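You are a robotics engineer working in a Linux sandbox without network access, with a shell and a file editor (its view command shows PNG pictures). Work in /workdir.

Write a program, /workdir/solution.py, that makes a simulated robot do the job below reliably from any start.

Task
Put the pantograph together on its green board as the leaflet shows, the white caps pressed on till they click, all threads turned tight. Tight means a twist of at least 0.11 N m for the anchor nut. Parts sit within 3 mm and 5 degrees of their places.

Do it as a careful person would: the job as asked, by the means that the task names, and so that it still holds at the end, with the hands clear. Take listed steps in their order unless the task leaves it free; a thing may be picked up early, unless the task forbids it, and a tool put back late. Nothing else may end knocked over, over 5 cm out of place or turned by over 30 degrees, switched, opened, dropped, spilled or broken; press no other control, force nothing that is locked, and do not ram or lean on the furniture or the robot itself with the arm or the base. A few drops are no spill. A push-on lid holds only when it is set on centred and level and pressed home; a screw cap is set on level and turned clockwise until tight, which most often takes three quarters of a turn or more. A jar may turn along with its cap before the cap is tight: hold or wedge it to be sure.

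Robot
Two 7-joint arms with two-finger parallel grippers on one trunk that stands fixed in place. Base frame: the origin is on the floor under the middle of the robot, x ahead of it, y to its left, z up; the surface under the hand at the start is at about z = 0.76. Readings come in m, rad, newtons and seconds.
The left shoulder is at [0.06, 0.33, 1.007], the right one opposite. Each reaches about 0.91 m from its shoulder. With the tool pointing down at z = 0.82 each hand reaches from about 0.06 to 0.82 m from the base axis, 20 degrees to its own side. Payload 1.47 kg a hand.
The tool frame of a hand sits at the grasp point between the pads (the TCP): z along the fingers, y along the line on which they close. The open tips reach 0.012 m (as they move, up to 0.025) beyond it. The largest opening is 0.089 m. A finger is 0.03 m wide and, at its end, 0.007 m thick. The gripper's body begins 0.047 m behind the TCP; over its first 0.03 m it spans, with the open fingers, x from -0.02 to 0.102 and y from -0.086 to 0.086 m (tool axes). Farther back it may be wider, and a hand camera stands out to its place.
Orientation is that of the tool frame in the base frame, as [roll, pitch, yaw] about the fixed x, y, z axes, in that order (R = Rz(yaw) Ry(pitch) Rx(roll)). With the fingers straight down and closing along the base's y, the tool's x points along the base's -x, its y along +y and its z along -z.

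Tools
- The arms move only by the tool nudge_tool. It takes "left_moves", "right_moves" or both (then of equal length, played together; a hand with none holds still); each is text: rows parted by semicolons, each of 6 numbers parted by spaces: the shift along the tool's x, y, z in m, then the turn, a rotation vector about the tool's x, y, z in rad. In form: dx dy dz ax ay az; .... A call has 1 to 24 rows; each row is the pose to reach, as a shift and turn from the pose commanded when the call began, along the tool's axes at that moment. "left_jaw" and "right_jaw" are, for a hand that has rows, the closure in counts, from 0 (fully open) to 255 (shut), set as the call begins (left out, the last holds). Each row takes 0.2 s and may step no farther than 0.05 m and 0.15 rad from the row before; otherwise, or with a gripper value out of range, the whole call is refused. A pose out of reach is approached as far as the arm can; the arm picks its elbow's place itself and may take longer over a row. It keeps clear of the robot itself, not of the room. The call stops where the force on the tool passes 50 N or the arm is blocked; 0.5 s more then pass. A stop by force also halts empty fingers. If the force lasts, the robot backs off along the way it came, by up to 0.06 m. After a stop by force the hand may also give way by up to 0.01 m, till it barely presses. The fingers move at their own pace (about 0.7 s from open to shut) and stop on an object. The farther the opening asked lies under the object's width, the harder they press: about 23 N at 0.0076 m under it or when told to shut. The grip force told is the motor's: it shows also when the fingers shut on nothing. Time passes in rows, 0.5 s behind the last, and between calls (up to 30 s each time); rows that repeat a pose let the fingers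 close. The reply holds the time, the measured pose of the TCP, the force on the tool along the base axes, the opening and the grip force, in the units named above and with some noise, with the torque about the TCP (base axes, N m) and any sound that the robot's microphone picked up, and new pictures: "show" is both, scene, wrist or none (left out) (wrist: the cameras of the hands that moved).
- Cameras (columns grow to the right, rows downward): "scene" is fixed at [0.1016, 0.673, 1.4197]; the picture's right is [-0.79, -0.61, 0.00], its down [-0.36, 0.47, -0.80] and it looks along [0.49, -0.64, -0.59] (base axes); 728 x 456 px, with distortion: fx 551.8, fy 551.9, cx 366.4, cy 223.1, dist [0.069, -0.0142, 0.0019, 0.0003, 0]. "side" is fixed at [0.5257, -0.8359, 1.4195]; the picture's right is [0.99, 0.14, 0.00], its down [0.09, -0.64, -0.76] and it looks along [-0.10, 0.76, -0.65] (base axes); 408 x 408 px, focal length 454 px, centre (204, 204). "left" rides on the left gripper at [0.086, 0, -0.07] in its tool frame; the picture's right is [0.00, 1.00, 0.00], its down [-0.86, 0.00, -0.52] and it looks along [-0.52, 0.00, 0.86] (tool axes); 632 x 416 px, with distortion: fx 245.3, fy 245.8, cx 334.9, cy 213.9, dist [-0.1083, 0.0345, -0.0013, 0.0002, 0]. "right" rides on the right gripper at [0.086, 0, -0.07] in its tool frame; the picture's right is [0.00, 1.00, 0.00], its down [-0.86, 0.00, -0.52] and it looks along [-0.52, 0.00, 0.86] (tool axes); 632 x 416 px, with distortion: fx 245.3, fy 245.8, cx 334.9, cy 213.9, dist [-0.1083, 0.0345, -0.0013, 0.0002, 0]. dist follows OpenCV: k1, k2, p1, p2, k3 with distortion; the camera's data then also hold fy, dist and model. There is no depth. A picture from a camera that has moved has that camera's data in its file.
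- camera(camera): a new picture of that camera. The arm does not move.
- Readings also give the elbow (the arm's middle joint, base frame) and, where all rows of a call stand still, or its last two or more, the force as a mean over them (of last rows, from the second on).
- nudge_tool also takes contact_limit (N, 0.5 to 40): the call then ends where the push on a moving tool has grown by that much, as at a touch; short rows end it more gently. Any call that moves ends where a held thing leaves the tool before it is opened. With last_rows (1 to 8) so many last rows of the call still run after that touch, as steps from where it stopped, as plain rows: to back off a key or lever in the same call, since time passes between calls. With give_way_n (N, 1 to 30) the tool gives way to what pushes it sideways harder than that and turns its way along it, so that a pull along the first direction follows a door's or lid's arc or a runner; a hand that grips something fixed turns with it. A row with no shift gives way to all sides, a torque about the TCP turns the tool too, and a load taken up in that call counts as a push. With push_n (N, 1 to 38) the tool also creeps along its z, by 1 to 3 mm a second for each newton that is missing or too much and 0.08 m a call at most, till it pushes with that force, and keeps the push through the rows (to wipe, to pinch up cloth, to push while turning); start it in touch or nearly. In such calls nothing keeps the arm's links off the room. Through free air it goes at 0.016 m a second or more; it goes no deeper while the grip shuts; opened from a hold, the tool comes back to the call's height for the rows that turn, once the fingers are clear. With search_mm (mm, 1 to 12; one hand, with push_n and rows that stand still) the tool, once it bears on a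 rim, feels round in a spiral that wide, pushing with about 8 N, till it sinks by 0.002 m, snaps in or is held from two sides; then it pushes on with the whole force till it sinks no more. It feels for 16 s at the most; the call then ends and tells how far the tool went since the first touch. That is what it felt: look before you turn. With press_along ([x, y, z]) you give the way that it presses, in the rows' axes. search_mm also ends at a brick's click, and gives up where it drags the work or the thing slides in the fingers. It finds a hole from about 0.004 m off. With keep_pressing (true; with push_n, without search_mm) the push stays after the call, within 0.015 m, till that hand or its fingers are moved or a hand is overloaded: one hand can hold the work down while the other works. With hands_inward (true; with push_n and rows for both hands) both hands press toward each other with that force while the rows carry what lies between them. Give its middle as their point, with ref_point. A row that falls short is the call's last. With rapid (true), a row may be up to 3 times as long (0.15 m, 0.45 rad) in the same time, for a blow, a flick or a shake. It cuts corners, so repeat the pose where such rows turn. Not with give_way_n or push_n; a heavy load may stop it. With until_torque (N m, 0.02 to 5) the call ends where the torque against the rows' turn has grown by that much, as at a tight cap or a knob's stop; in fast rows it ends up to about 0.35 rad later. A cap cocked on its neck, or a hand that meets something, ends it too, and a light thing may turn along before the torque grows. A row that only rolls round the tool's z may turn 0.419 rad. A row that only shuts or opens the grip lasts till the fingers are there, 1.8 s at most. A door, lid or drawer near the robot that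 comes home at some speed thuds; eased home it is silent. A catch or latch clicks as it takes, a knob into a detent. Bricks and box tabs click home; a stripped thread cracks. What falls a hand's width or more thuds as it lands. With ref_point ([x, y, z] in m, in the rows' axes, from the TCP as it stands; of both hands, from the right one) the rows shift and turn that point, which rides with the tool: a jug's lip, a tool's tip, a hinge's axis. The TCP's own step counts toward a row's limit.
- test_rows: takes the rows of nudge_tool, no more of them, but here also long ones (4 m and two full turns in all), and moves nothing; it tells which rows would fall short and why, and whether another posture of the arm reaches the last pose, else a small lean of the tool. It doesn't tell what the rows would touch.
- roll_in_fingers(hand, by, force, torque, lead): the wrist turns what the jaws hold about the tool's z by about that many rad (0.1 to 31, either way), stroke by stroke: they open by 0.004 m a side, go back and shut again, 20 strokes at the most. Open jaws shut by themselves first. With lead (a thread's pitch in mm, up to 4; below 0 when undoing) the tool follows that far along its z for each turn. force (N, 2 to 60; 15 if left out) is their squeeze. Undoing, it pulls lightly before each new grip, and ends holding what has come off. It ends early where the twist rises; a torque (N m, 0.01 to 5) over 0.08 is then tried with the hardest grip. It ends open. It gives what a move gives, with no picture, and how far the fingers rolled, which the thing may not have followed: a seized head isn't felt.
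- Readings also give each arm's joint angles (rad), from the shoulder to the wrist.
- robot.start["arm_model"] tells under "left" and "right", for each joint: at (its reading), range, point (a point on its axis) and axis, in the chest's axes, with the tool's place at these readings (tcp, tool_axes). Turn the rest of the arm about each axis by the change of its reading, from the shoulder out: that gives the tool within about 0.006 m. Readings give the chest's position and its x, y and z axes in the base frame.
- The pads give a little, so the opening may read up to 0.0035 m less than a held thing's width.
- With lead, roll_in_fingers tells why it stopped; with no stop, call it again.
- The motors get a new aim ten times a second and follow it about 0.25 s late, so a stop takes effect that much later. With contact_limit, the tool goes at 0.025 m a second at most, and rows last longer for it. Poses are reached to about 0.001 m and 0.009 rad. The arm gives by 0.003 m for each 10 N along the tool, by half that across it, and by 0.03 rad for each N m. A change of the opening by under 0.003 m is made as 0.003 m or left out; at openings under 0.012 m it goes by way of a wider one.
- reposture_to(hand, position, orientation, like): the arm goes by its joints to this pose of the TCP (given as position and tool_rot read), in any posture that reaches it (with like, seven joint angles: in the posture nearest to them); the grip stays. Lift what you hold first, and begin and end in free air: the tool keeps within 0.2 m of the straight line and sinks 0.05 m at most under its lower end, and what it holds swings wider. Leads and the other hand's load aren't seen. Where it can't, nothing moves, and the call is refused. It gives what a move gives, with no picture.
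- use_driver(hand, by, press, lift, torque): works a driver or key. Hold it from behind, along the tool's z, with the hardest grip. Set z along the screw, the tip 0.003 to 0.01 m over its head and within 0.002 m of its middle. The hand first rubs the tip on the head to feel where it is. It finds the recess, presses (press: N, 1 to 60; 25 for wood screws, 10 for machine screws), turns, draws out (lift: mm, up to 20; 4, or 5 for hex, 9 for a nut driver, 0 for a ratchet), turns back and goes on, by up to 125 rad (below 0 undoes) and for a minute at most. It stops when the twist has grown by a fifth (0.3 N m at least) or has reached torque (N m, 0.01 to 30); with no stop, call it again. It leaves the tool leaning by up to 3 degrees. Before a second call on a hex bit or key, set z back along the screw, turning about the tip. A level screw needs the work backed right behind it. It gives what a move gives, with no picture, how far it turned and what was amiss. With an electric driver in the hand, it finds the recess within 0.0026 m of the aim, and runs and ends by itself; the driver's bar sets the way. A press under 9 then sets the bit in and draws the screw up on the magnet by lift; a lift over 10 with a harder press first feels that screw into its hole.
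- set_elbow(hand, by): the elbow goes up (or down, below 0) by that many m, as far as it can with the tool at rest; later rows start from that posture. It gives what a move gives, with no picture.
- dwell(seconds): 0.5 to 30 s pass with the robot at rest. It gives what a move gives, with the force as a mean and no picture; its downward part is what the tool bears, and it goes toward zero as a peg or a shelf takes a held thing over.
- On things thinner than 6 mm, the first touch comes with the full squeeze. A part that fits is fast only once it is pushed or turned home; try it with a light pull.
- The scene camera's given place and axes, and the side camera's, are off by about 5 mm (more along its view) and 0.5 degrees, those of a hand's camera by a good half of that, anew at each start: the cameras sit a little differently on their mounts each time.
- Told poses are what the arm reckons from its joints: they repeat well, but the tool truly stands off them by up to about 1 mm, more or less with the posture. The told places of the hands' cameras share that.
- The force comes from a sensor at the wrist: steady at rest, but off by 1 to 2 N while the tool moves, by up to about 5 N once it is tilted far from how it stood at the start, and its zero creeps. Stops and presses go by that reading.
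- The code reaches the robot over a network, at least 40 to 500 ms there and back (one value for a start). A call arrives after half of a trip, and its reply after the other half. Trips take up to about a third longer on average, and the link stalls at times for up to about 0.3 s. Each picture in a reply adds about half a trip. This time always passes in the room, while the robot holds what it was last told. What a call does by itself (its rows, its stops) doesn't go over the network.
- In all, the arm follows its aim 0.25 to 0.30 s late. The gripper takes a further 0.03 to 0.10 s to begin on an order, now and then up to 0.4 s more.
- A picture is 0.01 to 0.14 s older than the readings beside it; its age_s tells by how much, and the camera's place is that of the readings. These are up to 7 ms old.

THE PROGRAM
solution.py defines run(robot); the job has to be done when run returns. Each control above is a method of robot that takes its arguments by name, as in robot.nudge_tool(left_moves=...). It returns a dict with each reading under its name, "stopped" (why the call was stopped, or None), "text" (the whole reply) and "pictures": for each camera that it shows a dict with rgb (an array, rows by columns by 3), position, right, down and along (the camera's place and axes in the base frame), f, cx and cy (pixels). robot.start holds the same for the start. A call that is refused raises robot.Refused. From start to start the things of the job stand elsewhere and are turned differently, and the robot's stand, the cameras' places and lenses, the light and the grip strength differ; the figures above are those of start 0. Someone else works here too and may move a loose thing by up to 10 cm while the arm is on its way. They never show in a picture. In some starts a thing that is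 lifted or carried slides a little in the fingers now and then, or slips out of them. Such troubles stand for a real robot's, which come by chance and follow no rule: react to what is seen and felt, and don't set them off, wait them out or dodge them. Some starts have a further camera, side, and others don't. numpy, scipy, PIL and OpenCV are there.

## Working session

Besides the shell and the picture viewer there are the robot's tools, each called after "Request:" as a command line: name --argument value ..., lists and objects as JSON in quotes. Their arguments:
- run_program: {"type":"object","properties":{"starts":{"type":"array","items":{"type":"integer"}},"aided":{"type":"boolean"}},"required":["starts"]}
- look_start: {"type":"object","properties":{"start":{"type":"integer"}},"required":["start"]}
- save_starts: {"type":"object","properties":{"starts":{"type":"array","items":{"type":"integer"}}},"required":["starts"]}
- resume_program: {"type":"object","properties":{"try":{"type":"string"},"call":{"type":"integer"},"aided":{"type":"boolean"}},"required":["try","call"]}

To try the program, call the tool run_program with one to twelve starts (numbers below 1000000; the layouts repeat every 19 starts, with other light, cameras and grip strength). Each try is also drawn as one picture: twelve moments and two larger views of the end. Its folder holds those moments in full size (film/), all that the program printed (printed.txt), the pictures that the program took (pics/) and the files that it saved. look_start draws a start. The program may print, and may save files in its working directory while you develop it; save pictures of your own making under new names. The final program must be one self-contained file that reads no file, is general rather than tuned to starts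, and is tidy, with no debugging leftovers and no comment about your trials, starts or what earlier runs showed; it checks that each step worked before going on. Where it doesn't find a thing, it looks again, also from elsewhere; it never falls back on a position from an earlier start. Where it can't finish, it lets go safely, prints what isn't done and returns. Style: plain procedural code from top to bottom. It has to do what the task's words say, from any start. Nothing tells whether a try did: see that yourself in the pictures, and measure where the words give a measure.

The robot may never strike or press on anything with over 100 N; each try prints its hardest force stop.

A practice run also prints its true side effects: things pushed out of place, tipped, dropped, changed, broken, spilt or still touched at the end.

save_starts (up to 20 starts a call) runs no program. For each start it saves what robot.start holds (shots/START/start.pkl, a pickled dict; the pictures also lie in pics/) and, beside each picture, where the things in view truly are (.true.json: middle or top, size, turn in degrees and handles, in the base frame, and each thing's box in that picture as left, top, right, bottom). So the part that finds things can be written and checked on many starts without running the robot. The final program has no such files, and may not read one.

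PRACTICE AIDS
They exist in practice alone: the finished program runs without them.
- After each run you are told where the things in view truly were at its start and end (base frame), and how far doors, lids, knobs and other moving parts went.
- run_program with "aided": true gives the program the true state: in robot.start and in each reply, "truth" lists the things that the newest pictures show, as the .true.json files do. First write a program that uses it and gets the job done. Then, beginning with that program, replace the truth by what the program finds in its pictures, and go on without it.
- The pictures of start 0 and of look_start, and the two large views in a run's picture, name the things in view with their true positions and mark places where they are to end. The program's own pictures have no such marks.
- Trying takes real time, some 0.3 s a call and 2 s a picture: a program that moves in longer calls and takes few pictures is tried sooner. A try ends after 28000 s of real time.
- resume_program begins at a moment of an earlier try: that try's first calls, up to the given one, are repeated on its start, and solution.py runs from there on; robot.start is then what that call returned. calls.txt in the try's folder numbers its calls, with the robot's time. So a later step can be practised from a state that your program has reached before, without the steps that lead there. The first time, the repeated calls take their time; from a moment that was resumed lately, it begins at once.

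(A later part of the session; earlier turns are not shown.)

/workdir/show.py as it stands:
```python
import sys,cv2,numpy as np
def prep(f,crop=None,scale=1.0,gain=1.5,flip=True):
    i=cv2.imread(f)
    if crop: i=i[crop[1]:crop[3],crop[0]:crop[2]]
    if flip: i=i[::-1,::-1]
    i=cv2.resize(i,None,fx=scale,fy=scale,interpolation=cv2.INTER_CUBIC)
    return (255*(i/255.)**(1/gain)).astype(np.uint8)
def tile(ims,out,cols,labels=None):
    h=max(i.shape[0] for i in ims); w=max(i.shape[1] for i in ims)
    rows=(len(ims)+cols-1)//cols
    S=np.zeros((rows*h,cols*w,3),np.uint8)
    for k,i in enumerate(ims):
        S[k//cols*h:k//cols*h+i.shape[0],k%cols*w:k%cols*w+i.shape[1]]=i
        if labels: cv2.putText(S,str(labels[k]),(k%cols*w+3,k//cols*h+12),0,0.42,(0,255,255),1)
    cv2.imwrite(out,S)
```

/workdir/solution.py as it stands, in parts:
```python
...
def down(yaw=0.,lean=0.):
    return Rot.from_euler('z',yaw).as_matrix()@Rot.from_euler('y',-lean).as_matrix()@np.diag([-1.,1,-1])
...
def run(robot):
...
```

```bash
cd /workdir; python3 - <<'E'
import pickle,numpy as np
L=pickle.load(open('cal19.pkl','rb'))
for i in range(31,38):
    p=L[i][1]['pictures']['left']; print(p['position'],p['along'],p['age_s'],L[i][1].get('left_position'))
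L=[l for l in L if 'time_s' in l[1]]
pickle.dump(L,open('cal19.pkl','wb'))
E
for h in left right; do for m in cam tool; do python3 ba2.py $m $h 0 1 | sed -n '1p;$p'; done; done; python3 ba2.py tool left 0 1 | cut -c1-70
```

```text
[ 0.6214 -0.0684  0.9096] [-0.4275  0.289  -0.8566] 0.113 [0.5502, -0.0194, 0.8396]
[ 0.6208 -0.0695  0.8896] [-0.4275  0.2982 -0.8535] 0.115 [0.5496, -0.0197, 0.8201]
[ 0.6208 -0.0695  0.8896] [-0.4274  0.2981 -0.8535] 0.109 None
[ 0.6208 -0.0695  0.8897] [-0.4275  0.298  -0.8535] 0.126 None
[ 0.6208 -0.0695  0.8897] [-0.4274  0.298  -0.8535] 0.109 None
[ 0.6216 -0.0693  0.8997] [-0.43    0.2911 -0.8546] 0.112 [0.5503, -0.02, 0.83]
[ 0.6216 -0.0692  0.8997] [-0.4301  0.2911 -0.8546] 0.114 [0.5503, -0.02, 0.83]
cam left 7166 med 0.1726289305641716 [ -1.092  -0.784   4.152   2.239  -0.128   0.826 587.449 -26.797 -24.922   0.     -0.     -0.      0.     -0.   ]
std [0.19  0.275 0.191 1.188 0.904 0.318]
tool left 7160 med 0.1818930947334269 [ -1.163  -1.104   4.003   3.15   -0.286  -0.435 587.681 -26.016 -26.016   0.     -0.     -0.      0.     -0.   ]
std [0.176 0.22  0.162 1.114 0.904 0.645]
cam right 7200 med 0.21204794310222325 [ -2.817   1.818  -2.552  -4.384  -3.697  -1.132 588.294 -25.263 -24.254   0.     -0.     -0.      0.      0.   ]
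std [0.206 0.177 0.146 0.477 0.667 0.436]
tool right 7194 med 0.2371975857152968 [ -2.805   1.918  -3.241  -4.29   -3.419  -1.822 587.962 -25.037 -24.746   0.     -0.     -0.      0.     -0.   ]
std [0.176 0.205 0.155 0.752 0.757 0.73 ]
tool left 7160 med 0.1818930947334269 [ -1.163  -1.104   4.003   3.15 
0 293 0.12 [ 0.25  -0.513  0.082  2.717  1.19  -0.855] cam-tool [-0.16
1 194 0.13 [ 0.122 -0.324 -0.044  1.335  1.432 -0.977] cam-tool [-0.32
2 208 0.11 [ 0.052 -0.213 -0.077  1.096  0.53   0.512] cam-tool [-0.05
3 271 0.11 [-0.252 -0.201 -0.01   0.092 -0.012 -0.465] cam-tool [ 0.13
4 205 0.13 [-0.566 -0.315  0.286  1.101 -2.567 -1.314] cam-tool [ 0.01
5 272 0.10 [-0.02  -0.428  0.094  1.3   -0.058 -0.354] cam-tool [-0.09
6 204 0.13 [-0.177 -0.459  0.345  2.449 -0.25   0.483] cam-tool [-0.08
7 206 0.10 [ 0.043 -0.099  0.431  0.41   0.882  1.2  ] cam-tool [ 0.00
8 142 0.11 [-0.129 -0.198  0.3    1.208  0.457  0.831] cam-tool [-0.07
9 198 0.10 [ 0.128 -0.534  0.29   2.639  0.572 -0.086] cam-tool [ 0.07
10 220 0.12 [ 0.088 -0.009 -0.01  -0.608 -0.234 -0.   ] cam-tool [ 0.2
11 206 0.11 [-0.011 -0.222  0.228  1.663 -0.149 -0.094] cam-tool [ 0.2
12 283 0.13 [-0.096 -0.222  0.129  0.566  0.305  0.53 ] cam-tool [ 0.3
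13 204 0.12 [ 0.116 -0.147  0.355  2.239  0.214 -1.35 ] cam-tool [ 0.2
29 269 0.11 [ 0.165  0.143  0.13   0.282 -0.469  0.006] cam-tool [ 0.5
30 250 0.11 [-0.074  0.092  0.164  0.247 -0.271 -0.14 ] cam-tool [ 0.1
31 228 0.12 [ 0.032  0.09   0.026  0.165 -0.451  0.072] cam-tool [ 0.2
32 163 0.11 [ 0.121  0.241 -0.074 -0.13   0.474  0.09 ] cam-tool [ 0.2
std [0.176 0.22  0.162 1.114 0.904 0.645]
```

```bash
cd /workdir; python3 - <<'E'
from geo import *
from show import *
L=pickle.load(open('cal19.pkl','rb'))
ims=[];lab=[]
for tag,r in L:
    if tag=='jaw' and 'left' in r['pictures']:
        p=r['pictures']['left']; ims.append((255*(p['rgb'][:,:,::-1]/255.)**0.5).astype(np.uint8)); lab.append(r['left_grip_width'])
tile(ims,'v/a.png',3,lab)
ims=[prep('shots/%d/pics/000_scene.png'%s,c,4,1.8,False) for s,c in ((14,(110,0,270,230)),(4,(440,0,600,230)),(7,(30,0,190,230)))]
tile(ims,'v/b.png',3)
E
```

```text
(no output)
```

View /workdir/v/a.png

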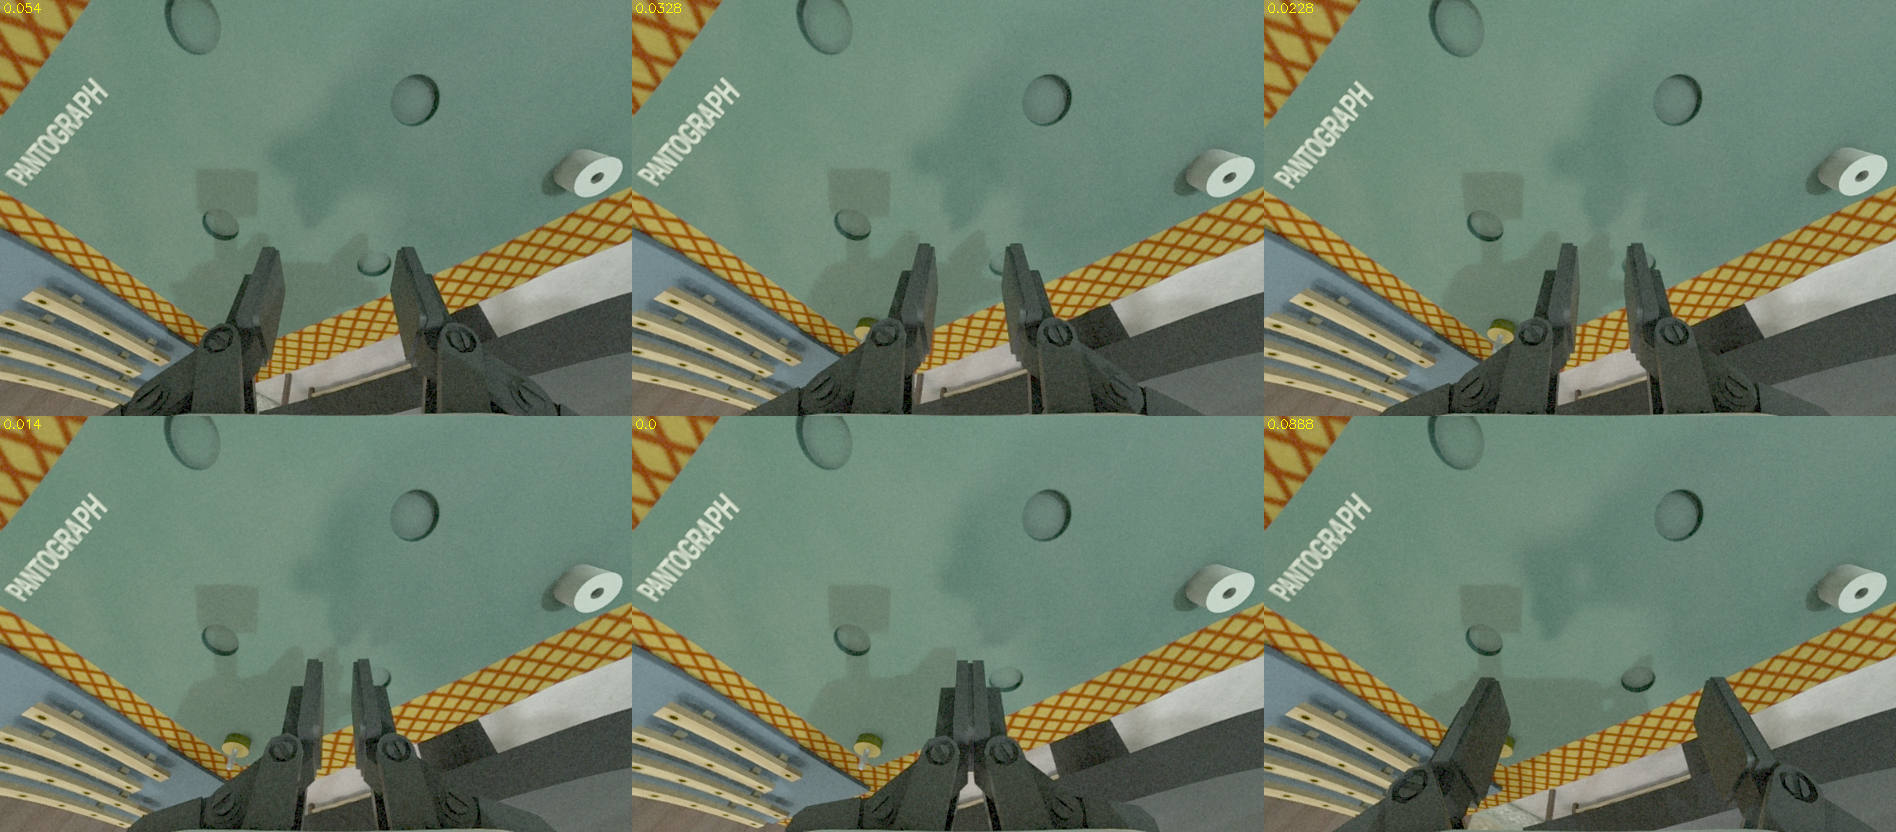

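View /workdir/v/b.png

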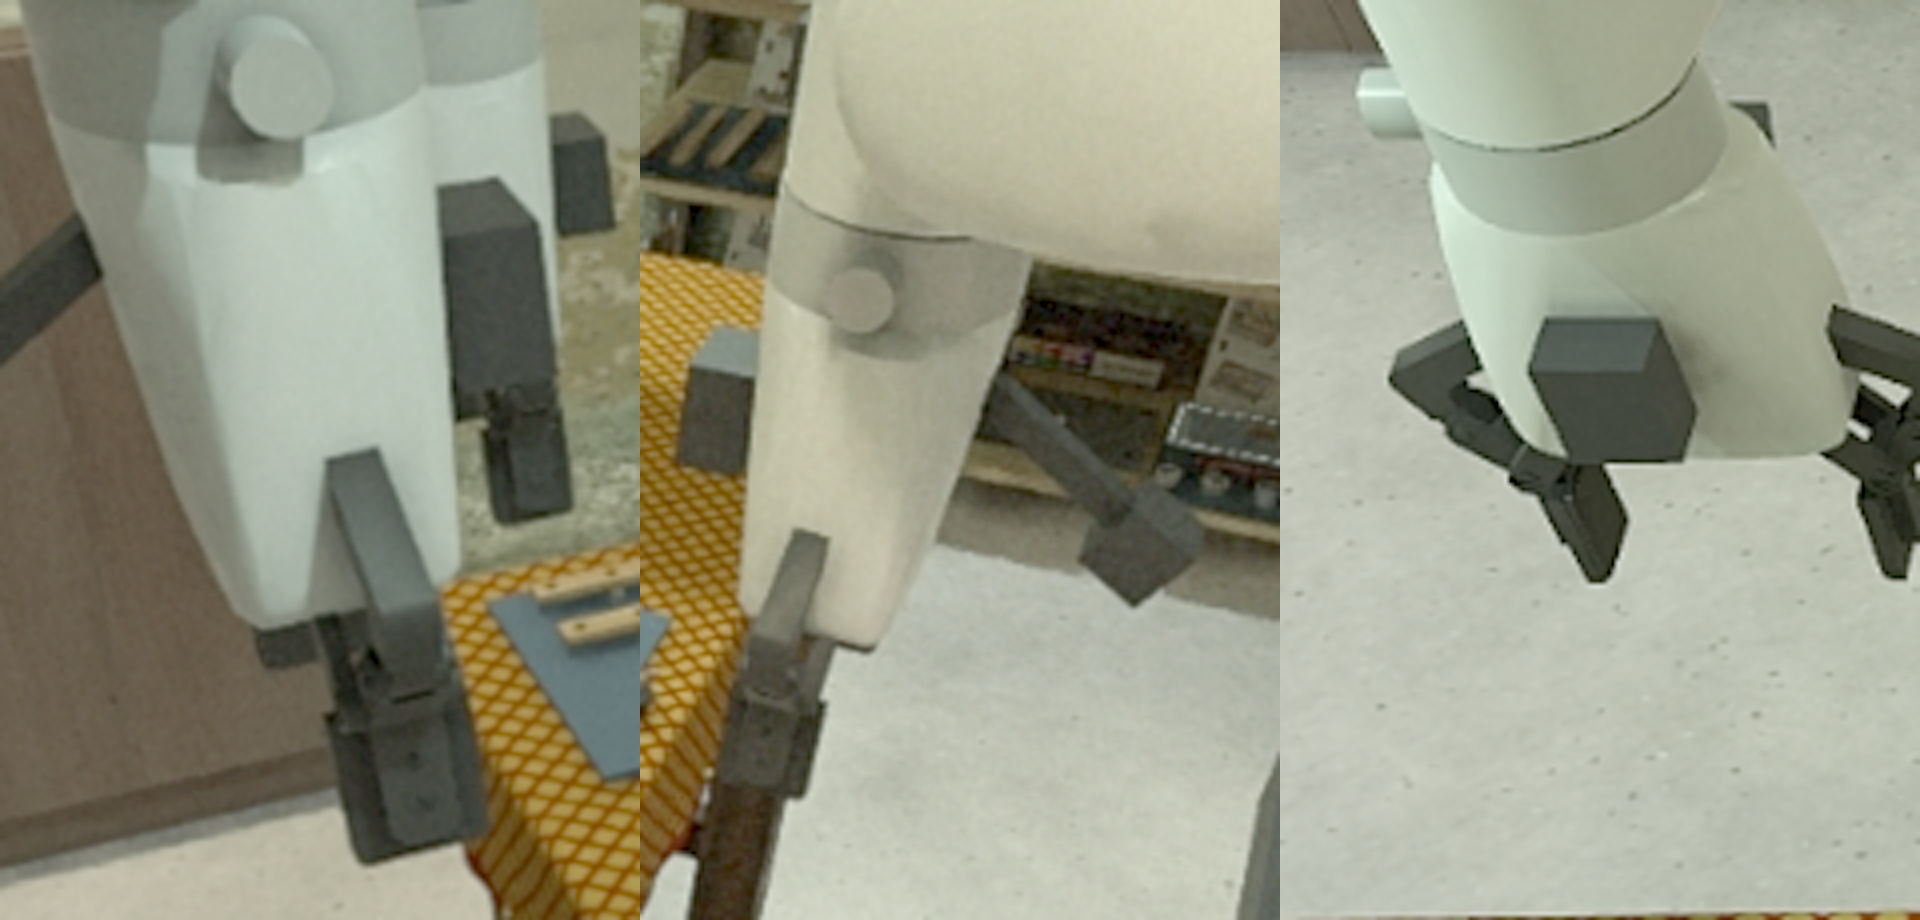

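```bash
mkdir -p /workdir/src; cd /workdir; cat > src/00_head.py <<'E'
"""Put the pantograph together on its board, in the order of the leaflet.

Each hand first calibrates its camera on the board. Every part is then looked for,
stood upright if need be, carried to its place, fitted by sight and touch, and checked.
Lengths are in metres and angles in radians, in the robot's base frame.
"""
import cv2
import numpy as np
from scipy import ndimage
from scipy.spatial.transform import Rotation

MM = 0.001
UP = np.array([0.0, 0.0, 1.0])
HANDS = ("left", "right")
OTHER = {"left": "right", "right": "left"}

# The board, in its own frame: the origin in the middle of its top, x towards the lettering.
BOARD_HALF = np.array([110, 160]) * MM
BOARD_THICK = 12 * MM
MAT_THICK = 6 * MM
TABLE_Z = 0.76
SPOTS = {name: np.array([x, y, 0]) * MM for name, (x, y) in {
    "anchor": (-77, 130), "left": (3, 65), "top": (83, 0),
    "right": (3, -65), "tracer": (-77, 0), "boss": (-77, -130)}.items()}
RECESSES = ("left", "top", "right", "tracer")
RECESS_RADIUS = 11.65 * MM
RECESS_DEPTH = 3 * MM
POST_RADIUS = 11 * MM
ANCHOR_HEIGHT = 9.5 * MM
BOSS_HEIGHT = 14.7 * MM

# The hand, in the tool frame.
CAMERA_AT = np.array([0.086, 0.0, -0.07])
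FULL_OPENING = 0.0888

STATE = {}


class Setback(Exception):
    """A step did not go as planned; the text says how."""


# ---------------------------------------------------------------- geometry

def unit(vectors):
    vectors = np.asarray(vectors, float)
    return vectors / (np.linalg.norm(vectors, axis=-1, keepdims=True) + 1e-12)


def length(vectors):
    return np.linalg.norm(vectors, axis=-1)


def dot(a, b):
    return (a * b).sum(-1)


def turn(vector):
    return cv2.Rodrigues(np.asarray(vector, float))[0]


def turn_of(matrix):
    return Rotation.from_matrix(matrix).as_rotvec()


def nearest_turn(matrix):
    u, _, vt = np.linalg.svd(matrix)
    return u @ vt


def swing(a, b):
    """The shortest rotation vector that takes the direction a to b."""
    axis = np.cross(a, b)
    return unit(axis) * np.arctan2(length(axis), a @ b)


def flat(angle):
    return np.stack([np.cos(angle), np.sin(angle), np.zeros_like(angle, float)], -1)


def bearing(vector):
    return np.arctan2(vector[1], vector[0])


def wrap(angle):
    return (angle + np.pi) % (2 * np.pi) - np.pi


def tool_axes(heading, lean=0.0):
    """Fingers down, camera side towards the heading; a lean swings the fingers that way."""
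    return turn(UP * heading) @ turn([0, -lean, 0]) @ np.diag([1.0, -1.0, -1.0])


def box_corners(box):
    return np.array([[x, y, z] for x in box[0] for y in box[1] for z in box[2]])


def robust_step(rows, wanted, weights, prior_rows, prior_wanted, scale):
    """Reweighted least squares; also returns which equations are met, and the normal matrix."""
    step = np.zeros(rows.shape[1])
    for _ in range(4):
        trust = weights ** 2 / (1 + ((wanted - rows @ step) * weights / scale) ** 2)
        normal = (rows.T * trust) @ rows + prior_rows.T @ prior_rows
        step = np.linalg.solve(normal, (rows.T * trust) @ wanted + prior_rows.T @ prior_wanted)
    return step, np.abs(wanted - rows @ step) * weights < 2 * scale, normal


E
cat > src/10_arm.py <<'E'
# ---------------------------------------------------------------- the arms

def read_arm(start, hand):
    model = start["arm_model"][hand]
    chest = np.array(start["chest position"], float)
    axes = np.array(start["chest axes"], float)
    return {"at": np.array(model["at"]), "range": np.array(model["range"]),
            "points": np.array(model["point"]) @ axes + chest,
            "axes": unit(np.array(model["axis"]) @ axes),
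            "tcp": np.array(model["tcp"]) @ axes + chest,
            "tool": nearest_turn((np.array(model["tool_axes"]) @ axes).T)}


def forward(hand, joints):
    """The tool's pose, and a point and the axis of each joint."""
    arm = STATE["arm"][hand]
    rotation, shift, points, axes = np.eye(3), np.zeros(3), [], []
    for point, axis, angle in zip(arm["points"], arm["axes"], joints - arm["at"]):
        points.append(rotation @ point + shift)
        axes.append(rotation @ axis)
        step = turn(axes[-1] * angle)
        rotation, shift = step @ rotation, step @ (shift - points[-1]) + points[-1]
    return rotation @ arm["tcp"] + shift, rotation @ arm["tool"], np.array(points), np.array(axes)


def inverse(hand, place, axes, joints):
    """Joint angles near the given ones for a pose, and by how much it is missed."""
    for _ in range(25):
        tcp, tool, points, spins = forward(hand, joints)
        miss = np.r_[place - tcp, 0.3 * cv2.Rodrigues(axes @ tool.T)[0].ravel()]
        if length(miss) < 2e-4:
            break
        jacobian = np.r_[np.cross(spins, tcp - points).T, 0.3 * spins.T]
        step = jacobian.T @ np.linalg.solve(jacobian @ jacobian.T + 2e-4 * np.eye(6), miss)
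        joints = joints + step * min(1.0, 0.5 / np.abs(step).max())
    return joints, length(miss)


def shoulder(hand):
    return STATE["arm"][hand]["points"][0]


def outward(hand, place):
    return bearing(place - shoulder(hand))


def posture(hand, place, axes):
    """The elbow-up joint angles for a pose, or None if the arm is not comfortable there."""
    arm = STATE["arm"][hand]
    heading = outward(hand, place - 0.25 * axes[:, 2])
    side = arm["axes"][0][2]
    seed = np.array([side * heading, 0.4, 0, 1.6, 0, 1.1, -side * wrap(bearing(axes[:, 0]) - heading)])
    joints, miss = inverse(hand, place, axes, seed)
    joints[6] = wrap(joints[6])
    inside = np.all((joints > arm["range"][:, 0] + 0.25) & (joints < arm["range"][:, 1] - 0.25))
    return joints if miss < MM and inside and joints[3] > 0.62 and joints[5] > 0.2 else None


def reading(hand, name):
    return np.array(STATE["reply"][f"{hand}_{name}"], float)


def tool_pose(hand):
    return reading(hand, "position"), Rotation.from_euler("xyz", reading(hand, "tool_rot")).as_matrix()


def opening(hand):
    return float(reading(hand, "grip_width"))


def jaw_counts(width):
    widths = [0.0, 0.0076, 0.016, 0.0229, 0.0328, 0.0441, 0.0668, FULL_OPENING]
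    return int(round(np.interp(width, widths, [255, 230, 210, 190, 160, 128, 64, 0])))


def tip_reach(width):
    """How far the fingertips stand beyond the TCP; they move on an arc."""
    return np.sqrt(0.055 ** 2 - (0.03547 - (FULL_OPENING - width) / 2) ** 2) - 0.03004


def forget_aim(hand):
    STATE["aim"][hand] = (*tool_pose(hand), 1)


def send(hand, poses, width=None, **options):
    """One call through a list of poses. The commanded pose, which the rows start from,
    is not told, so it is kept as a running mean of where the tool lands."""
    start, frame, count = STATE["aim"][hand]
    rows = [np.r_[(place - start) @ frame, turn_of(frame.T @ axes)] for place, axes in poses]
    options[f"{hand}_moves"] = "; ".join(" ".join(f"{v:.5f}" for v in row) for row in rows)
    if width is not None:
        options[f"{hand}_jaw"] = jaw_counts(width)
    reply = STATE["reply"] = STATE["robot"].nudge_tool(**options)
    (place, axes), (landed, landed_axes) = poses[-1], tool_pose(hand)
    off, twist = landed - place, turn_of(landed_axes @ axes.T)
    if reply["stopped"] or "push_n" in options or "give_way_n" in options:
        forget_aim(hand)
    elif length(off) > 12 * MM or length(twist) > 0.08:
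        forget_aim(hand)
        raise Setback(f"the {hand} hand fell short of a pose")
    else:
        free = length(reading(hand, "wrist_force") - STATE["tare"][hand]) < 2.5
        moved, turned = free and length(rows[-1][:3]) > 3 * MM, free and length(rows[-1][3:]) > 0.03
        gain = 1 / (count + 1)
        STATE["aim"][hand] = (place + off * gain * moved, turn(twist * gain * turned) @ axes,
                              min(count + moved, 7))
    return reply


def path_to(hand, place, axes, step=0.04):
    """Poses on a straight line; the wrist rolls the way that keeps off its end stop."""
    start, frame, _ = STATE["aim"][hand]
    tip = swing(frame[:, 2], axes[:, 2])
    roll = turn_of((turn(tip) @ frame).T @ axes)[2]

    def between(share):
        return start + (place - start) * share, turn(tip * share) @ frame @ turn(UP * roll * share)

    if length(place - start) > 0.03 or abs(roll) > 0.2:
        joints = reading(hand, "joint angles")
        for share in np.linspace(0.2, 1, 5):
            joints = inverse(hand, *between(share), joints)[0]
        _, tool, _, spins = forward(hand, joints)
        roll += (wrap(joints[6]) - joints[6]) * np.sign(spins[6] @ tool[:, 2])
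    count = int(max(length(place - start) / step, np.hypot(length(tip), roll) / 0.14)) + 1
    return [between((k + 1) / count) for k in range(count)]


def move(hand, place, axes=None, width=None, settle=0, step=0.04, **options):
    """A straight move that must not meet anything, unless it is given a contact limit."""
    axes = STATE["aim"][hand][1] if axes is None else axes
    poses = path_to(hand, np.asarray(place, float), axes, step)
    poses += poses[-1:] * settle
    while True:
        batch, poses = poses[:20], poses[20:]
        reply = send(hand, batch, width, **{k: v for k, v in options.items() if k != "show" or not poses})
        if reply["stopped"] and "contact_limit" not in options:
            raise Setback(f"the {hand} hand was stopped: {reply['stopped']}")
        if reply["stopped"] or not poses:
            return reply


def hold_still(hand, rows=2, width=None, **options):
    return send(hand, [STATE["aim"][hand][:2]] * rows, width, **options)


def tare(hand):
    """Take the force of a hand at rest in free air as its zero."""
    STATE["tare"][hand] = reading(hand, "wrist_force")


def push_felt(hand):
    return (reading(hand, "wrist_force") - STATE["tare"][hand])[2]


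E
cat > src/20_camera.py <<'E'
# ---------------------------------------------------------------- pictures

def finger_boxes(width):
    """Boxes round the fingers and their links, in the tool frame."""
    half, tip = width / 2, tip_reach(width)
    right = [((-0.015, 0.015), (half, half + 0.007), (tip - 0.04, tip)),
             ((-0.009, 0.009), (half, half + 0.012), (tip - 0.04, tip - 0.004)),
             ((-0.017, 0.017), (half - 0.002, half + 0.022), (tip - 0.065, tip - 0.033)),
             ((-0.017, 0.017), (0.012, half * 0.6 + 0.06), (-0.08, tip - 0.05))]
    return right + [(x, (-y[1], -y[0]), z) for x, y, z in right]


def make_view(picture, hand=None, width=FULL_OPENING):
    """A picture with its camera; for a hand's camera also the tool's pose and the fingers' mask."""
    rgb = picture["rgb"].astype(np.float32)
    view = {"hand": hand, "rgb": cv2.GaussianBlur(rgb, (0, 0), 0.7),
            "focal": np.array([picture["f"], picture.get("fy", picture["f"])]),
            "centre": np.array([picture["cx"], picture["cy"]]),
            "dist": np.array(picture.get("dist", np.zeros(5)), float),
            "told": (np.array(picture["position"], float),
                     nearest_turn(np.array([picture[k] for k in ("right", "down", "along")], float))),
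            "width": width}
    view["place"], view["axes"] = view["told"]
    view["clear"] = np.ones(rgb.shape[:2], np.uint8)
    if hand:
        camera_at, camera_axes = STATE["camera"][hand]
        view["tool_axes"] = view["axes"].T @ camera_axes
        view["tool"] = view["place"] - view["tool_axes"] @ camera_at
        apply_mount(view)
    return view


def apply_mount(view):
    """Correct a hand's camera by the measured error of its mount."""
    mount, (place, axes) = STATE["mount"][view["hand"]], view["told"]
    view["place"], view["axes"] = place + mount[:3] @ axes, turn(-mount[3:]) @ axes
    view["clear"] = np.ones_like(view["clear"])
    for box in finger_boxes(view["width"]) + [((-0.03, 0.025), (-0.06, 0.06), (-0.075, -0.047))]:
        corners = box_corners(box)
        edges = np.linspace(corners[:, None], corners[None], 5).reshape(-1, 3)
        pixels, ahead = project(view, view["tool"] + edges @ view["tool_axes"].T)
        cv2.fillConvexPoly(view["clear"], cv2.convexHull(pixels[ahead].round().astype(np.int32)), 0)
    view["clear"] = cv2.erode(view["clear"], np.ones((3, 3), np.uint8))


def project(view, points):
    """Pixels of points, and which of the points lie in the lens's field."""
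    local = (points - view["place"]) @ view["axes"].T
    depth = np.maximum(local[..., 2], 1e-3)
    x, y = np.clip(local[..., 0] / depth, -3, 3), np.clip(local[..., 1] / depth, -3, 3)
    k1, k2, p1, p2, k3 = view["dist"]
    r2 = x * x + y * y
    gain = 1 + r2 * (k1 + r2 * (k2 + r2 * k3))
    pixels = np.stack([x * gain + 2 * p1 * x * y + p2 * (r2 + 2 * x * x),
                       y * gain + 2 * p2 * x * y + p1 * (r2 + 2 * y * y)], -1)
    return pixels * view["focal"] + view["centre"], (local[..., 2] > 0.01) & (r2 < 4)


def sample(image, pixels, method=cv2.INTER_LINEAR):
    """The image's values at any array of pixels; zero outside."""
    count = pixels.size // 2
    grid = np.zeros((-(-max(count, 1) // 1024) * 1024, 2), np.float32)
    grid[:count] = pixels.reshape(-1, 2)
    values = cv2.remap(image, grid.reshape(-1, 1024, 2), None, method)
    return values.reshape(-1, *image.shape[2:])[:count].reshape(*pixels.shape[:-1], *image.shape[2:])


def seen_at(view, image, points):
    """The image's values at points of the room, and which points the camera has in sight."""
    pixels, ahead = project(view, points)
    return sample(image, pixels), ahead & (sample(view["clear"], pixels, cv2.INTER_NEAREST) > 0)


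def plane_grid(middle, half, z, cell):
    xs, ys = (np.arange(m - h, m + h, cell) for m, h in zip(middle[:2], np.broadcast_to(half, 2)))
    return np.stack([*np.meshgrid(xs, ys, indexing="ij"), np.full((len(xs), len(ys)), z)], -1)


def across_contour(view, points, tangents, outwards, reach):
    """Search lines across a contour, in half-pixel steps. Returns their pixels, the direction
    in the room that they follow, the size of a pixel there, and which lines are in sight."""
    normals = unit(np.cross(tangents, points - view["place"]))
    normals *= np.where(dot(normals, outwards) < 0, -1, 1)[..., None]
    pixels, ahead = project(view, points)
    step = project(view, points + normals * 0.1 * MM)[0] - pixels
    size = 0.1 * MM / (length(step) + 1e-9)
    lines = pixels[..., None, :] + unit(step)[..., None, :] * np.arange(-reach, reach + 0.1, 0.5)[:, None]
    middle = 2 * reach
    clear = sample(view["clear"], lines[..., [middle - 4, middle, middle + 4], :], cv2.INTER_NEAREST)
    return lines, normals, size, ahead & clear.all(-1)


def peak(scores):
    """Where each row of scores is highest, in pixels from its middle, and how high."""
    index = scores[..., 1:-1].argmax(-1)[..., None] + 1
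    before, top, after = (np.take_along_axis(scores, index + k, -1)[..., 0] for k in (-1, 0, 1))
    fine = np.clip(0.5 * (before - after) / np.minimum(before - 2 * top + after, -1e-6), -1, 1)
    return (index[..., 0] + fine - (scores.shape[-1] - 1) / 2) / 2, top


def find_edges(view, contour, reach):
    """Match a contour to the picture. Each of its points names the colour step it shows, from
    inside to outside. Returns points, normals, offsets along them, pixel sizes and which count."""
    points, tangents, outwards, colours = contour
    lines, normals, size, in_sight = across_contour(view, points, tangents, outwards, reach + 1)
    values = np.einsum("nkc,nc->nk", sample(view["rgb"], lines, cv2.INTER_CUBIC), colours)
    offset, strength = peak(values[:, 2:] - values[:, :-2])
    keep = in_sight & (size < 1.6 * MM)
    found = (strength > 3) & (np.abs(offset) < reach)
    return points[keep], normals[keep], (offset * size)[keep], size[keep], found[keep]


def circle_contour(centre, radius, colour, count=28):
    out = flat(np.linspace(0, 2 * np.pi, count, endpoint=False))
    return centre + radius * out, np.cross(UP, out), out, np.tile(colour, (count, 1))


def line_contour(a, b, out, colour, count):
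    points = np.linspace(a, b, count)
    return points, *(np.tile(v, (count, 1)) for v in (unit(b - a), out, colour))


def join(contours):
    return tuple(np.concatenate(column) for column in zip(*contours))


def only(contour, keep):
    return tuple(column[keep] for column in contour)


def placed(contour, origin, axes):
    points, tangents, outwards, colours = contour
    return origin + points @ axes.T, tangents @ axes.T, outwards @ axes.T, colours


def look(hand, place=None, axes=None, **options):
    """Move, come to rest, and take a picture with this hand's camera."""
    if place is None:
        reply = hold_still(hand, show="wrist", **options)
    else:
        reply = move(hand, place, axes, settle=3, show="wrist", **options)
    return make_view(reply["pictures"][hand], hand, opening(hand))


def room_views():
    return [make_view(STATE["robot"].camera(camera=name)["pictures"][name]) for name in STATE["room cameras"]]


E
cat > src/30_board.py <<'E'
# ---------------------------------------------------------------- the board

BRIGHTER = np.ones(3) / np.sqrt(3)
TO_CLOTH = np.array([0.0, 0.28, -1.0])


def greenness(rgb):
    logs = np.log(rgb + 8)
    return ((logs[..., 1] - logs[..., 0] > 0.17) & (logs[..., 1] - logs[..., 2] > 0.06)
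            & (logs[..., 1] - logs[..., 2] < 0.55)).astype(np.float32)


def board_point(local):
    origin, axes = STATE["board"]
    return origin + np.asarray(local) @ axes.T


def on_board(points):
    origin, axes = STATE["board"]
    return (np.asarray(points) - origin) @ axes


def board_contour(view):
    """The edges of the board, its posts and its empty recesses that face this camera."""
    eye, done, parts = on_board(view["place"]), STATE["done"], []
    for axis in (0, 1):
        for side in (-1, 1):
            out, along = np.eye(3)[axis] * side, np.eye(3)[1 - axis] * (BOARD_HALF[1 - axis] - 3 * MM)
            middle = out * BOARD_HALF[axis] - UP * BOARD_THICK * (eye @ out > BOARD_HALF[axis])
            parts.append(line_contour(middle - along, middle + along, out, TO_CLOTH, 50))
    if "arm 1" not in done:
        parts.append(circle_contour(SPOTS["anchor"] + UP * ANCHOR_HEIGHT, POST_RADIUS, [-0.8, -0.5, 0.2]))
    if "arm 3" not in done:
        parts.append(circle_contour(SPOTS["boss"] + UP * BOSS_HEIGHT, POST_RADIUS, -BRIGHTER))
    for name in RECESSES:
        if f"foot {name}" not in done:
            rim = circle_contour(SPOTS[name], RECESS_RADIUS, BRIGHTER, 40)
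            parts.append(only(rim, dot(unit(rim[0] - eye), rim[2]) > 0.12))
    return placed(join(parts), *STATE["board"])


def spot_board(views):
    """A rough pose of the board, from the green that the views show on its plane."""
    cell, top = 4 * MM, STATE["table"] + BOARD_THICK
    grid = plane_grid([0.58, 0.0], [0.42, 0.6], top, cell)
    total, count = 0.0, 0.3
    for view in views:
        green, in_sight = seen_at(view, greenness(view["rgb"]), grid)
        total, count = total + green * in_sight, count + in_sight
    evidence = ((total - 0.4 * (count - 0.3)) / count).astype(np.float32)
    around = plane_grid([0, 0], 55.5 * cell, 0, cell) + [cell / 2, cell / 2, 0]
    best = (0.0, None, None)
    for yaw in np.arange(-np.pi / 2, np.pi / 2, 0.04):
        beyond = (np.abs(around @ turn(UP * yaw))[..., :2] - BOARD_HALF).max(-1)
        mask = np.where(beyond < 0, 1.0, -2.0 * (beyond < 0.02)).astype(np.float32)
        scores = cv2.filter2D(evidence, -1, mask / (beyond < 0).sum(), borderType=cv2.BORDER_CONSTANT)
        index = np.unravel_index(scores.argmax(), scores.shape)
        best = max(best, (scores[index], grid[index], yaw), key=lambda entry: entry[0])
    if best[0] < 0.15:
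        return False
    STATE["board"] = best[1], turn(UP * best[2])
    return True


def orient_board(views):
    """Of the two ways round, take the one with the white boss and the brass post in place."""
    origin, axes = STATE["board"]
    disc = circle_contour(np.zeros(3), 7 * MM, BRIGHTER)[0]
    scores = []
    for way in (axes, axes @ turn(UP * np.pi)):
        green = [np.zeros(1)]
        for name, height in (("anchor", ANCHOR_HEIGHT), ("boss", BOSS_HEIGHT)):
            for view in views:
                rgb, in_sight = seen_at(view, view["rgb"], origin + (SPOTS[name] + UP * height + disc) @ way.T)
                green.append(greenness(rgb)[in_sight] - 0.5)
        scores.append((np.concatenate(green).sum(), way))
    STATE["board"] = origin, min(scores, key=lambda entry: entry[0])[1]


def fit_board(views, reaches=(5, 3, 2), mount=False):
    """Refine the board's pose on its edges and, if asked, the mount of the views' camera too.
    Returns the share of edges found and how well the worst direction is pinned down."""
    hand = views[0]["hand"]
    loose = 1e-6 if not mount else 1.0
    spread = np.array([0.02, 0.02, 1e-6 if mount else 0.5 * MM, 0.0015, 0.0015, 0.1,
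                       *[0.01 * loose] * 3, *[0.01 * loose] * 3])
    for reach in reaches:
        origin, axes = STATE["board"]
        rows, wanted, weights, expected = [], [], [], 0
        for view in views:
            points, normals, offsets, size, found = find_edges(view, board_contour(view), reach)
            own = -np.c_[normals @ view["axes"].T, np.cross(points - view["place"], normals) @ view["axes"].T]
            rows.append(np.c_[normals, np.cross(points - origin, normals), own * mount][found])
            wanted.append(offsets[found])
            weights.append(1 / (0.6 * size[found]))
            expected += len(found)
        drift = np.r_[0, 0, origin[2] - STATE["table"] - BOARD_THICK, swing(UP, axes[:, 2])[:2], np.zeros(7)]
        step, met, normal = robust_step(np.concatenate(rows), np.concatenate(wanted), np.concatenate(weights),
                                        np.diag(1 / spread), -drift / spread, 0.35 * reach)
        STATE["board"] = origin + step[:3], turn(step[3:6]) @ axes
        if mount:
            STATE["mount"][hand] = STATE["mount"][hand] + step[6:]
            for view in views:
                apply_mount(view)
    doubt = np.sqrt(np.diag(np.linalg.inv(normal)))
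    return met.sum() / max(expected, 60), max(doubt[0], doubt[1], 0.1 * doubt[5])


E
cat > build.py <<'E'
import glob,sys
s=''.join(open(f).read() for f in sorted(glob.glob('/workdir/src/*.py')))
open('/workdir/core.py','w').write(s)
for f in sys.argv[1:]: s+='\n\n'+open(f).read()
open('/workdir/solution.py','w').write(s.rstrip()+'\n')
E
cat > off.py <<'E'
import subprocess,pickle,numpy as np,cv2
subprocess.run(['python3','-c',"import glob;open('/workdir/core.py','w').write(''.join(open(f).read() for f in sorted(glob.glob('/workdir/src/*.py'))))"])
from core import *
import core
from show import tile
np.set_printoptions(precision=2,suppress=True,linewidth=170)
def init(st):
    STATE.clear()
    a=np.arctan2(0.5170,0.8560); s,c=np.sin(a),np.cos(a)
    STATE.update(reply=st,arm={h:read_arm(st,h) for h in HANDS},mount={h:np.zeros(6) for h in HANDS},table=0.76,done=set(),
      camera={h:(CAMERA_AT,np.array([[0,1,0],[-c,0,-s],[-s,0,c]])) for h in HANDS})
def pic(view,gamma=0.7):
    return np.ascontiguousarray((255*(np.clip(view['rgb'],0,255)[:,:,::-1]/255.)**gamma).astype(np.uint8))
E
python3 - <<'E'
from off import *
import json,glob,time
for s in range(38):
    st=pickle.load(open(f'shots/{s}/start.pkl','rb')); init(st)
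    V=[make_view(p,n if n in HANDS else None) for n,p in st['pictures'].items()]
    t=time.time(); ok=spot_board(V); orient_board(V)
    T=[t_ for f in glob.glob(f'shots/{s}/pics/*.true.json') for t_ in json.load(open(f))['things'] if t_['name']=='setting board'][0]
    print(s,ok,(STATE['board'][0]-T['centre'])[:2]*1000,round(np.degrees(wrap(bearing(STATE['board'][1][:,0])-np.radians(T['yaw']+90))),1),end=' | ')
print(time.time()-t)
L=pickle.load(open('cal19.pkl','rb'))
st=pickle.load(open(f'shots/19/start.pkl','rb')); init(st)
ims=[]
for h in HANDS:
    V=[make_view(r['pictures'][h],h,r[h+'_grip_width']) for t,r in L if h in r['pictures']]
    for sub in (V[:33],V[:7],V[0:7:2]+V[29:33:3],V[7:14],V[14:21]):
        STATE['mount'][h]=np.zeros(6)
        for v in sub: apply_mount(v)
        spot_board(sub); orient_board(sub)
        q=fit_board(sub,(12,9,6,4,3,2,2),True)
        print(h,q,STATE['mount'][h]*1000,STATE['board'][0]*1000,turn_of(STATE['board'][1])*1000)
    for v in V: apply_mount(v)
    for v in V[33:39:2] if h=='left' else V[34:39:2]:
        i=pic(v,0.5); cs,_=cv2.findContours(v['clear'],cv2.RETR_LIST,cv2.CHAIN_APPROX_NONE); cv2.drawContours(i,cs,-1,(0,0,255),1); ims.append(i[180:])
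tile(ims,'v/a.png',3)
E
```

```text
0 True [-4. -3.] -1.9 | 1 True [-5. -4.] -0.6 | 2 True [-3. -1.] -0.3 | 3 True [ 0. -4.] -0.6 | 4 True [-6.  1.] 0.7 | 5 True [-4.  0.] 0.4 | 6 True [-2. -2.] -1.2 | 7 True [ 1. -2.] -0.9 | 8 True [-1. -1.] 0.7 | 9 True [0. 1.] -0.3 | 10 True [-2. -1.] 0.1 | 11 True [2. 2.] -0.3 | 12 True [-3. -1.] -0.6 | 13 True [-1.  1.] -0.0 | 14 True [0. 0.] -0.6 | 15 True [2. 0.] 1.0 | 16 True [ -2. -19.] 1.0 | 17 True [0. 0.] -0.3 | 18 True [-4. -3.] -0.2 | 19 True [-8. -3.] 0.4 | 20 True [3. 0.] -0.6 | 21 True [-3. -1.] -0.3 | 22 True [-4.  0.] -0.6 | 23 True [ 2. -3.] 0.7 | 24 True [ 0. -4.] 0.4 | 25 True [-2. -2.] -1.2 | 26 True [-3. -6.] -0.9 | 27 True [-5. -1.] 0.7 | 28 True [0. 1.] -0.3 | 29 True [ 2. -9.] 0.1 | 30 True [ 2. -6.] -0.3 | 31 True [1. 3.] -0.6 | 32 True [-5.  5.] -0.0 | 33 True [-4. -4.] -0.6 | 34 True [-2.  0.] 1.0 | 35 True [-2. -3.] 1.0 | 36 True [ 0. -4.] -0.3 | 37 True [-4.  1.] -0.2 | 0.559434175491333
left (np.float64(0.8468730259001895), np.float64(1.9562476885376752e-05)) [-1.35 -0.67  4.16 -1.48  1.17 -0.54] [587.51 -26.72 772.  ] [ -1.83   0.54 -24.53]
left (np.float64(0.8577852726250703), np.float64(0.0009270173090467739)) [-1.26 -0.79  4.02 -2.12  0.38  0.05] [587.51 -26.8  772.  ] [ -2.02   0.91 -25.33]
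left (np.float64(0.850974930362117), np.float64(0.0002885780509379303)) [-1.23 -0.85  4.07 -2.28 -0.03  1.96] [587.53 -26.89 772.  ] [ -1.54   0.7  -27.55]
left (np.float64(0.8993788819875776), np.float64(4.74140754569392e-05)) [-1.1  -0.51  4.19 -1.19  1.   -2.09] [587.49 -26.87 772.  ] [ -1.02   0.79 -22.87]
left (np.float64(0.8642311886586695), np.float64(5.0281752113991694e-05)) [-0.99 -0.5   4.23 -0.65 -0.81  0.21] [587.54 -26.76 772.  ] [ -0.9   -0.04 -26.35]
right (np.float64(0.877602844083291), np.float64(2.117530348504991e-05)) [-2.86  1.89 -2.41  5.13  3.84  1.08] [588.35 -25.23 772.  ] [ -0.68  -0.36 -24.03]
right (np.float64(0.900280112044818), np.float64(0.0009158685926880412)) [  0.9    1.83  -2.5    4.67 -18.26  37.36] [588.11 -26.01 772.  ] [ -0.47   0.31 -66.47]
right (np.float64(0.8978752570253599), np.float64(0.0002701353776568286)) [-3.32  1.84 -2.45  4.96  7.67 -6.53] [588.35 -25.09 772.  ] [ -0.17   0.12 -15.26]
right (np.float64(0.8690629011553274), np.float64(6.2108377830645e-05)) [-3.11  2.16 -2.31  5.05  4.11  0.81] [588.41 -25.58 772.  ] [ -0.74  -1.35 -23.62]
right (np.float64(0.9037304452466908), np.float64(6.076130701409889e-05)) [-2.62  1.67 -2.48  5.06  3.05  2.99] [588.45 -25.2  772.  ] [ -0.39  -0.4  -26.07]
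```

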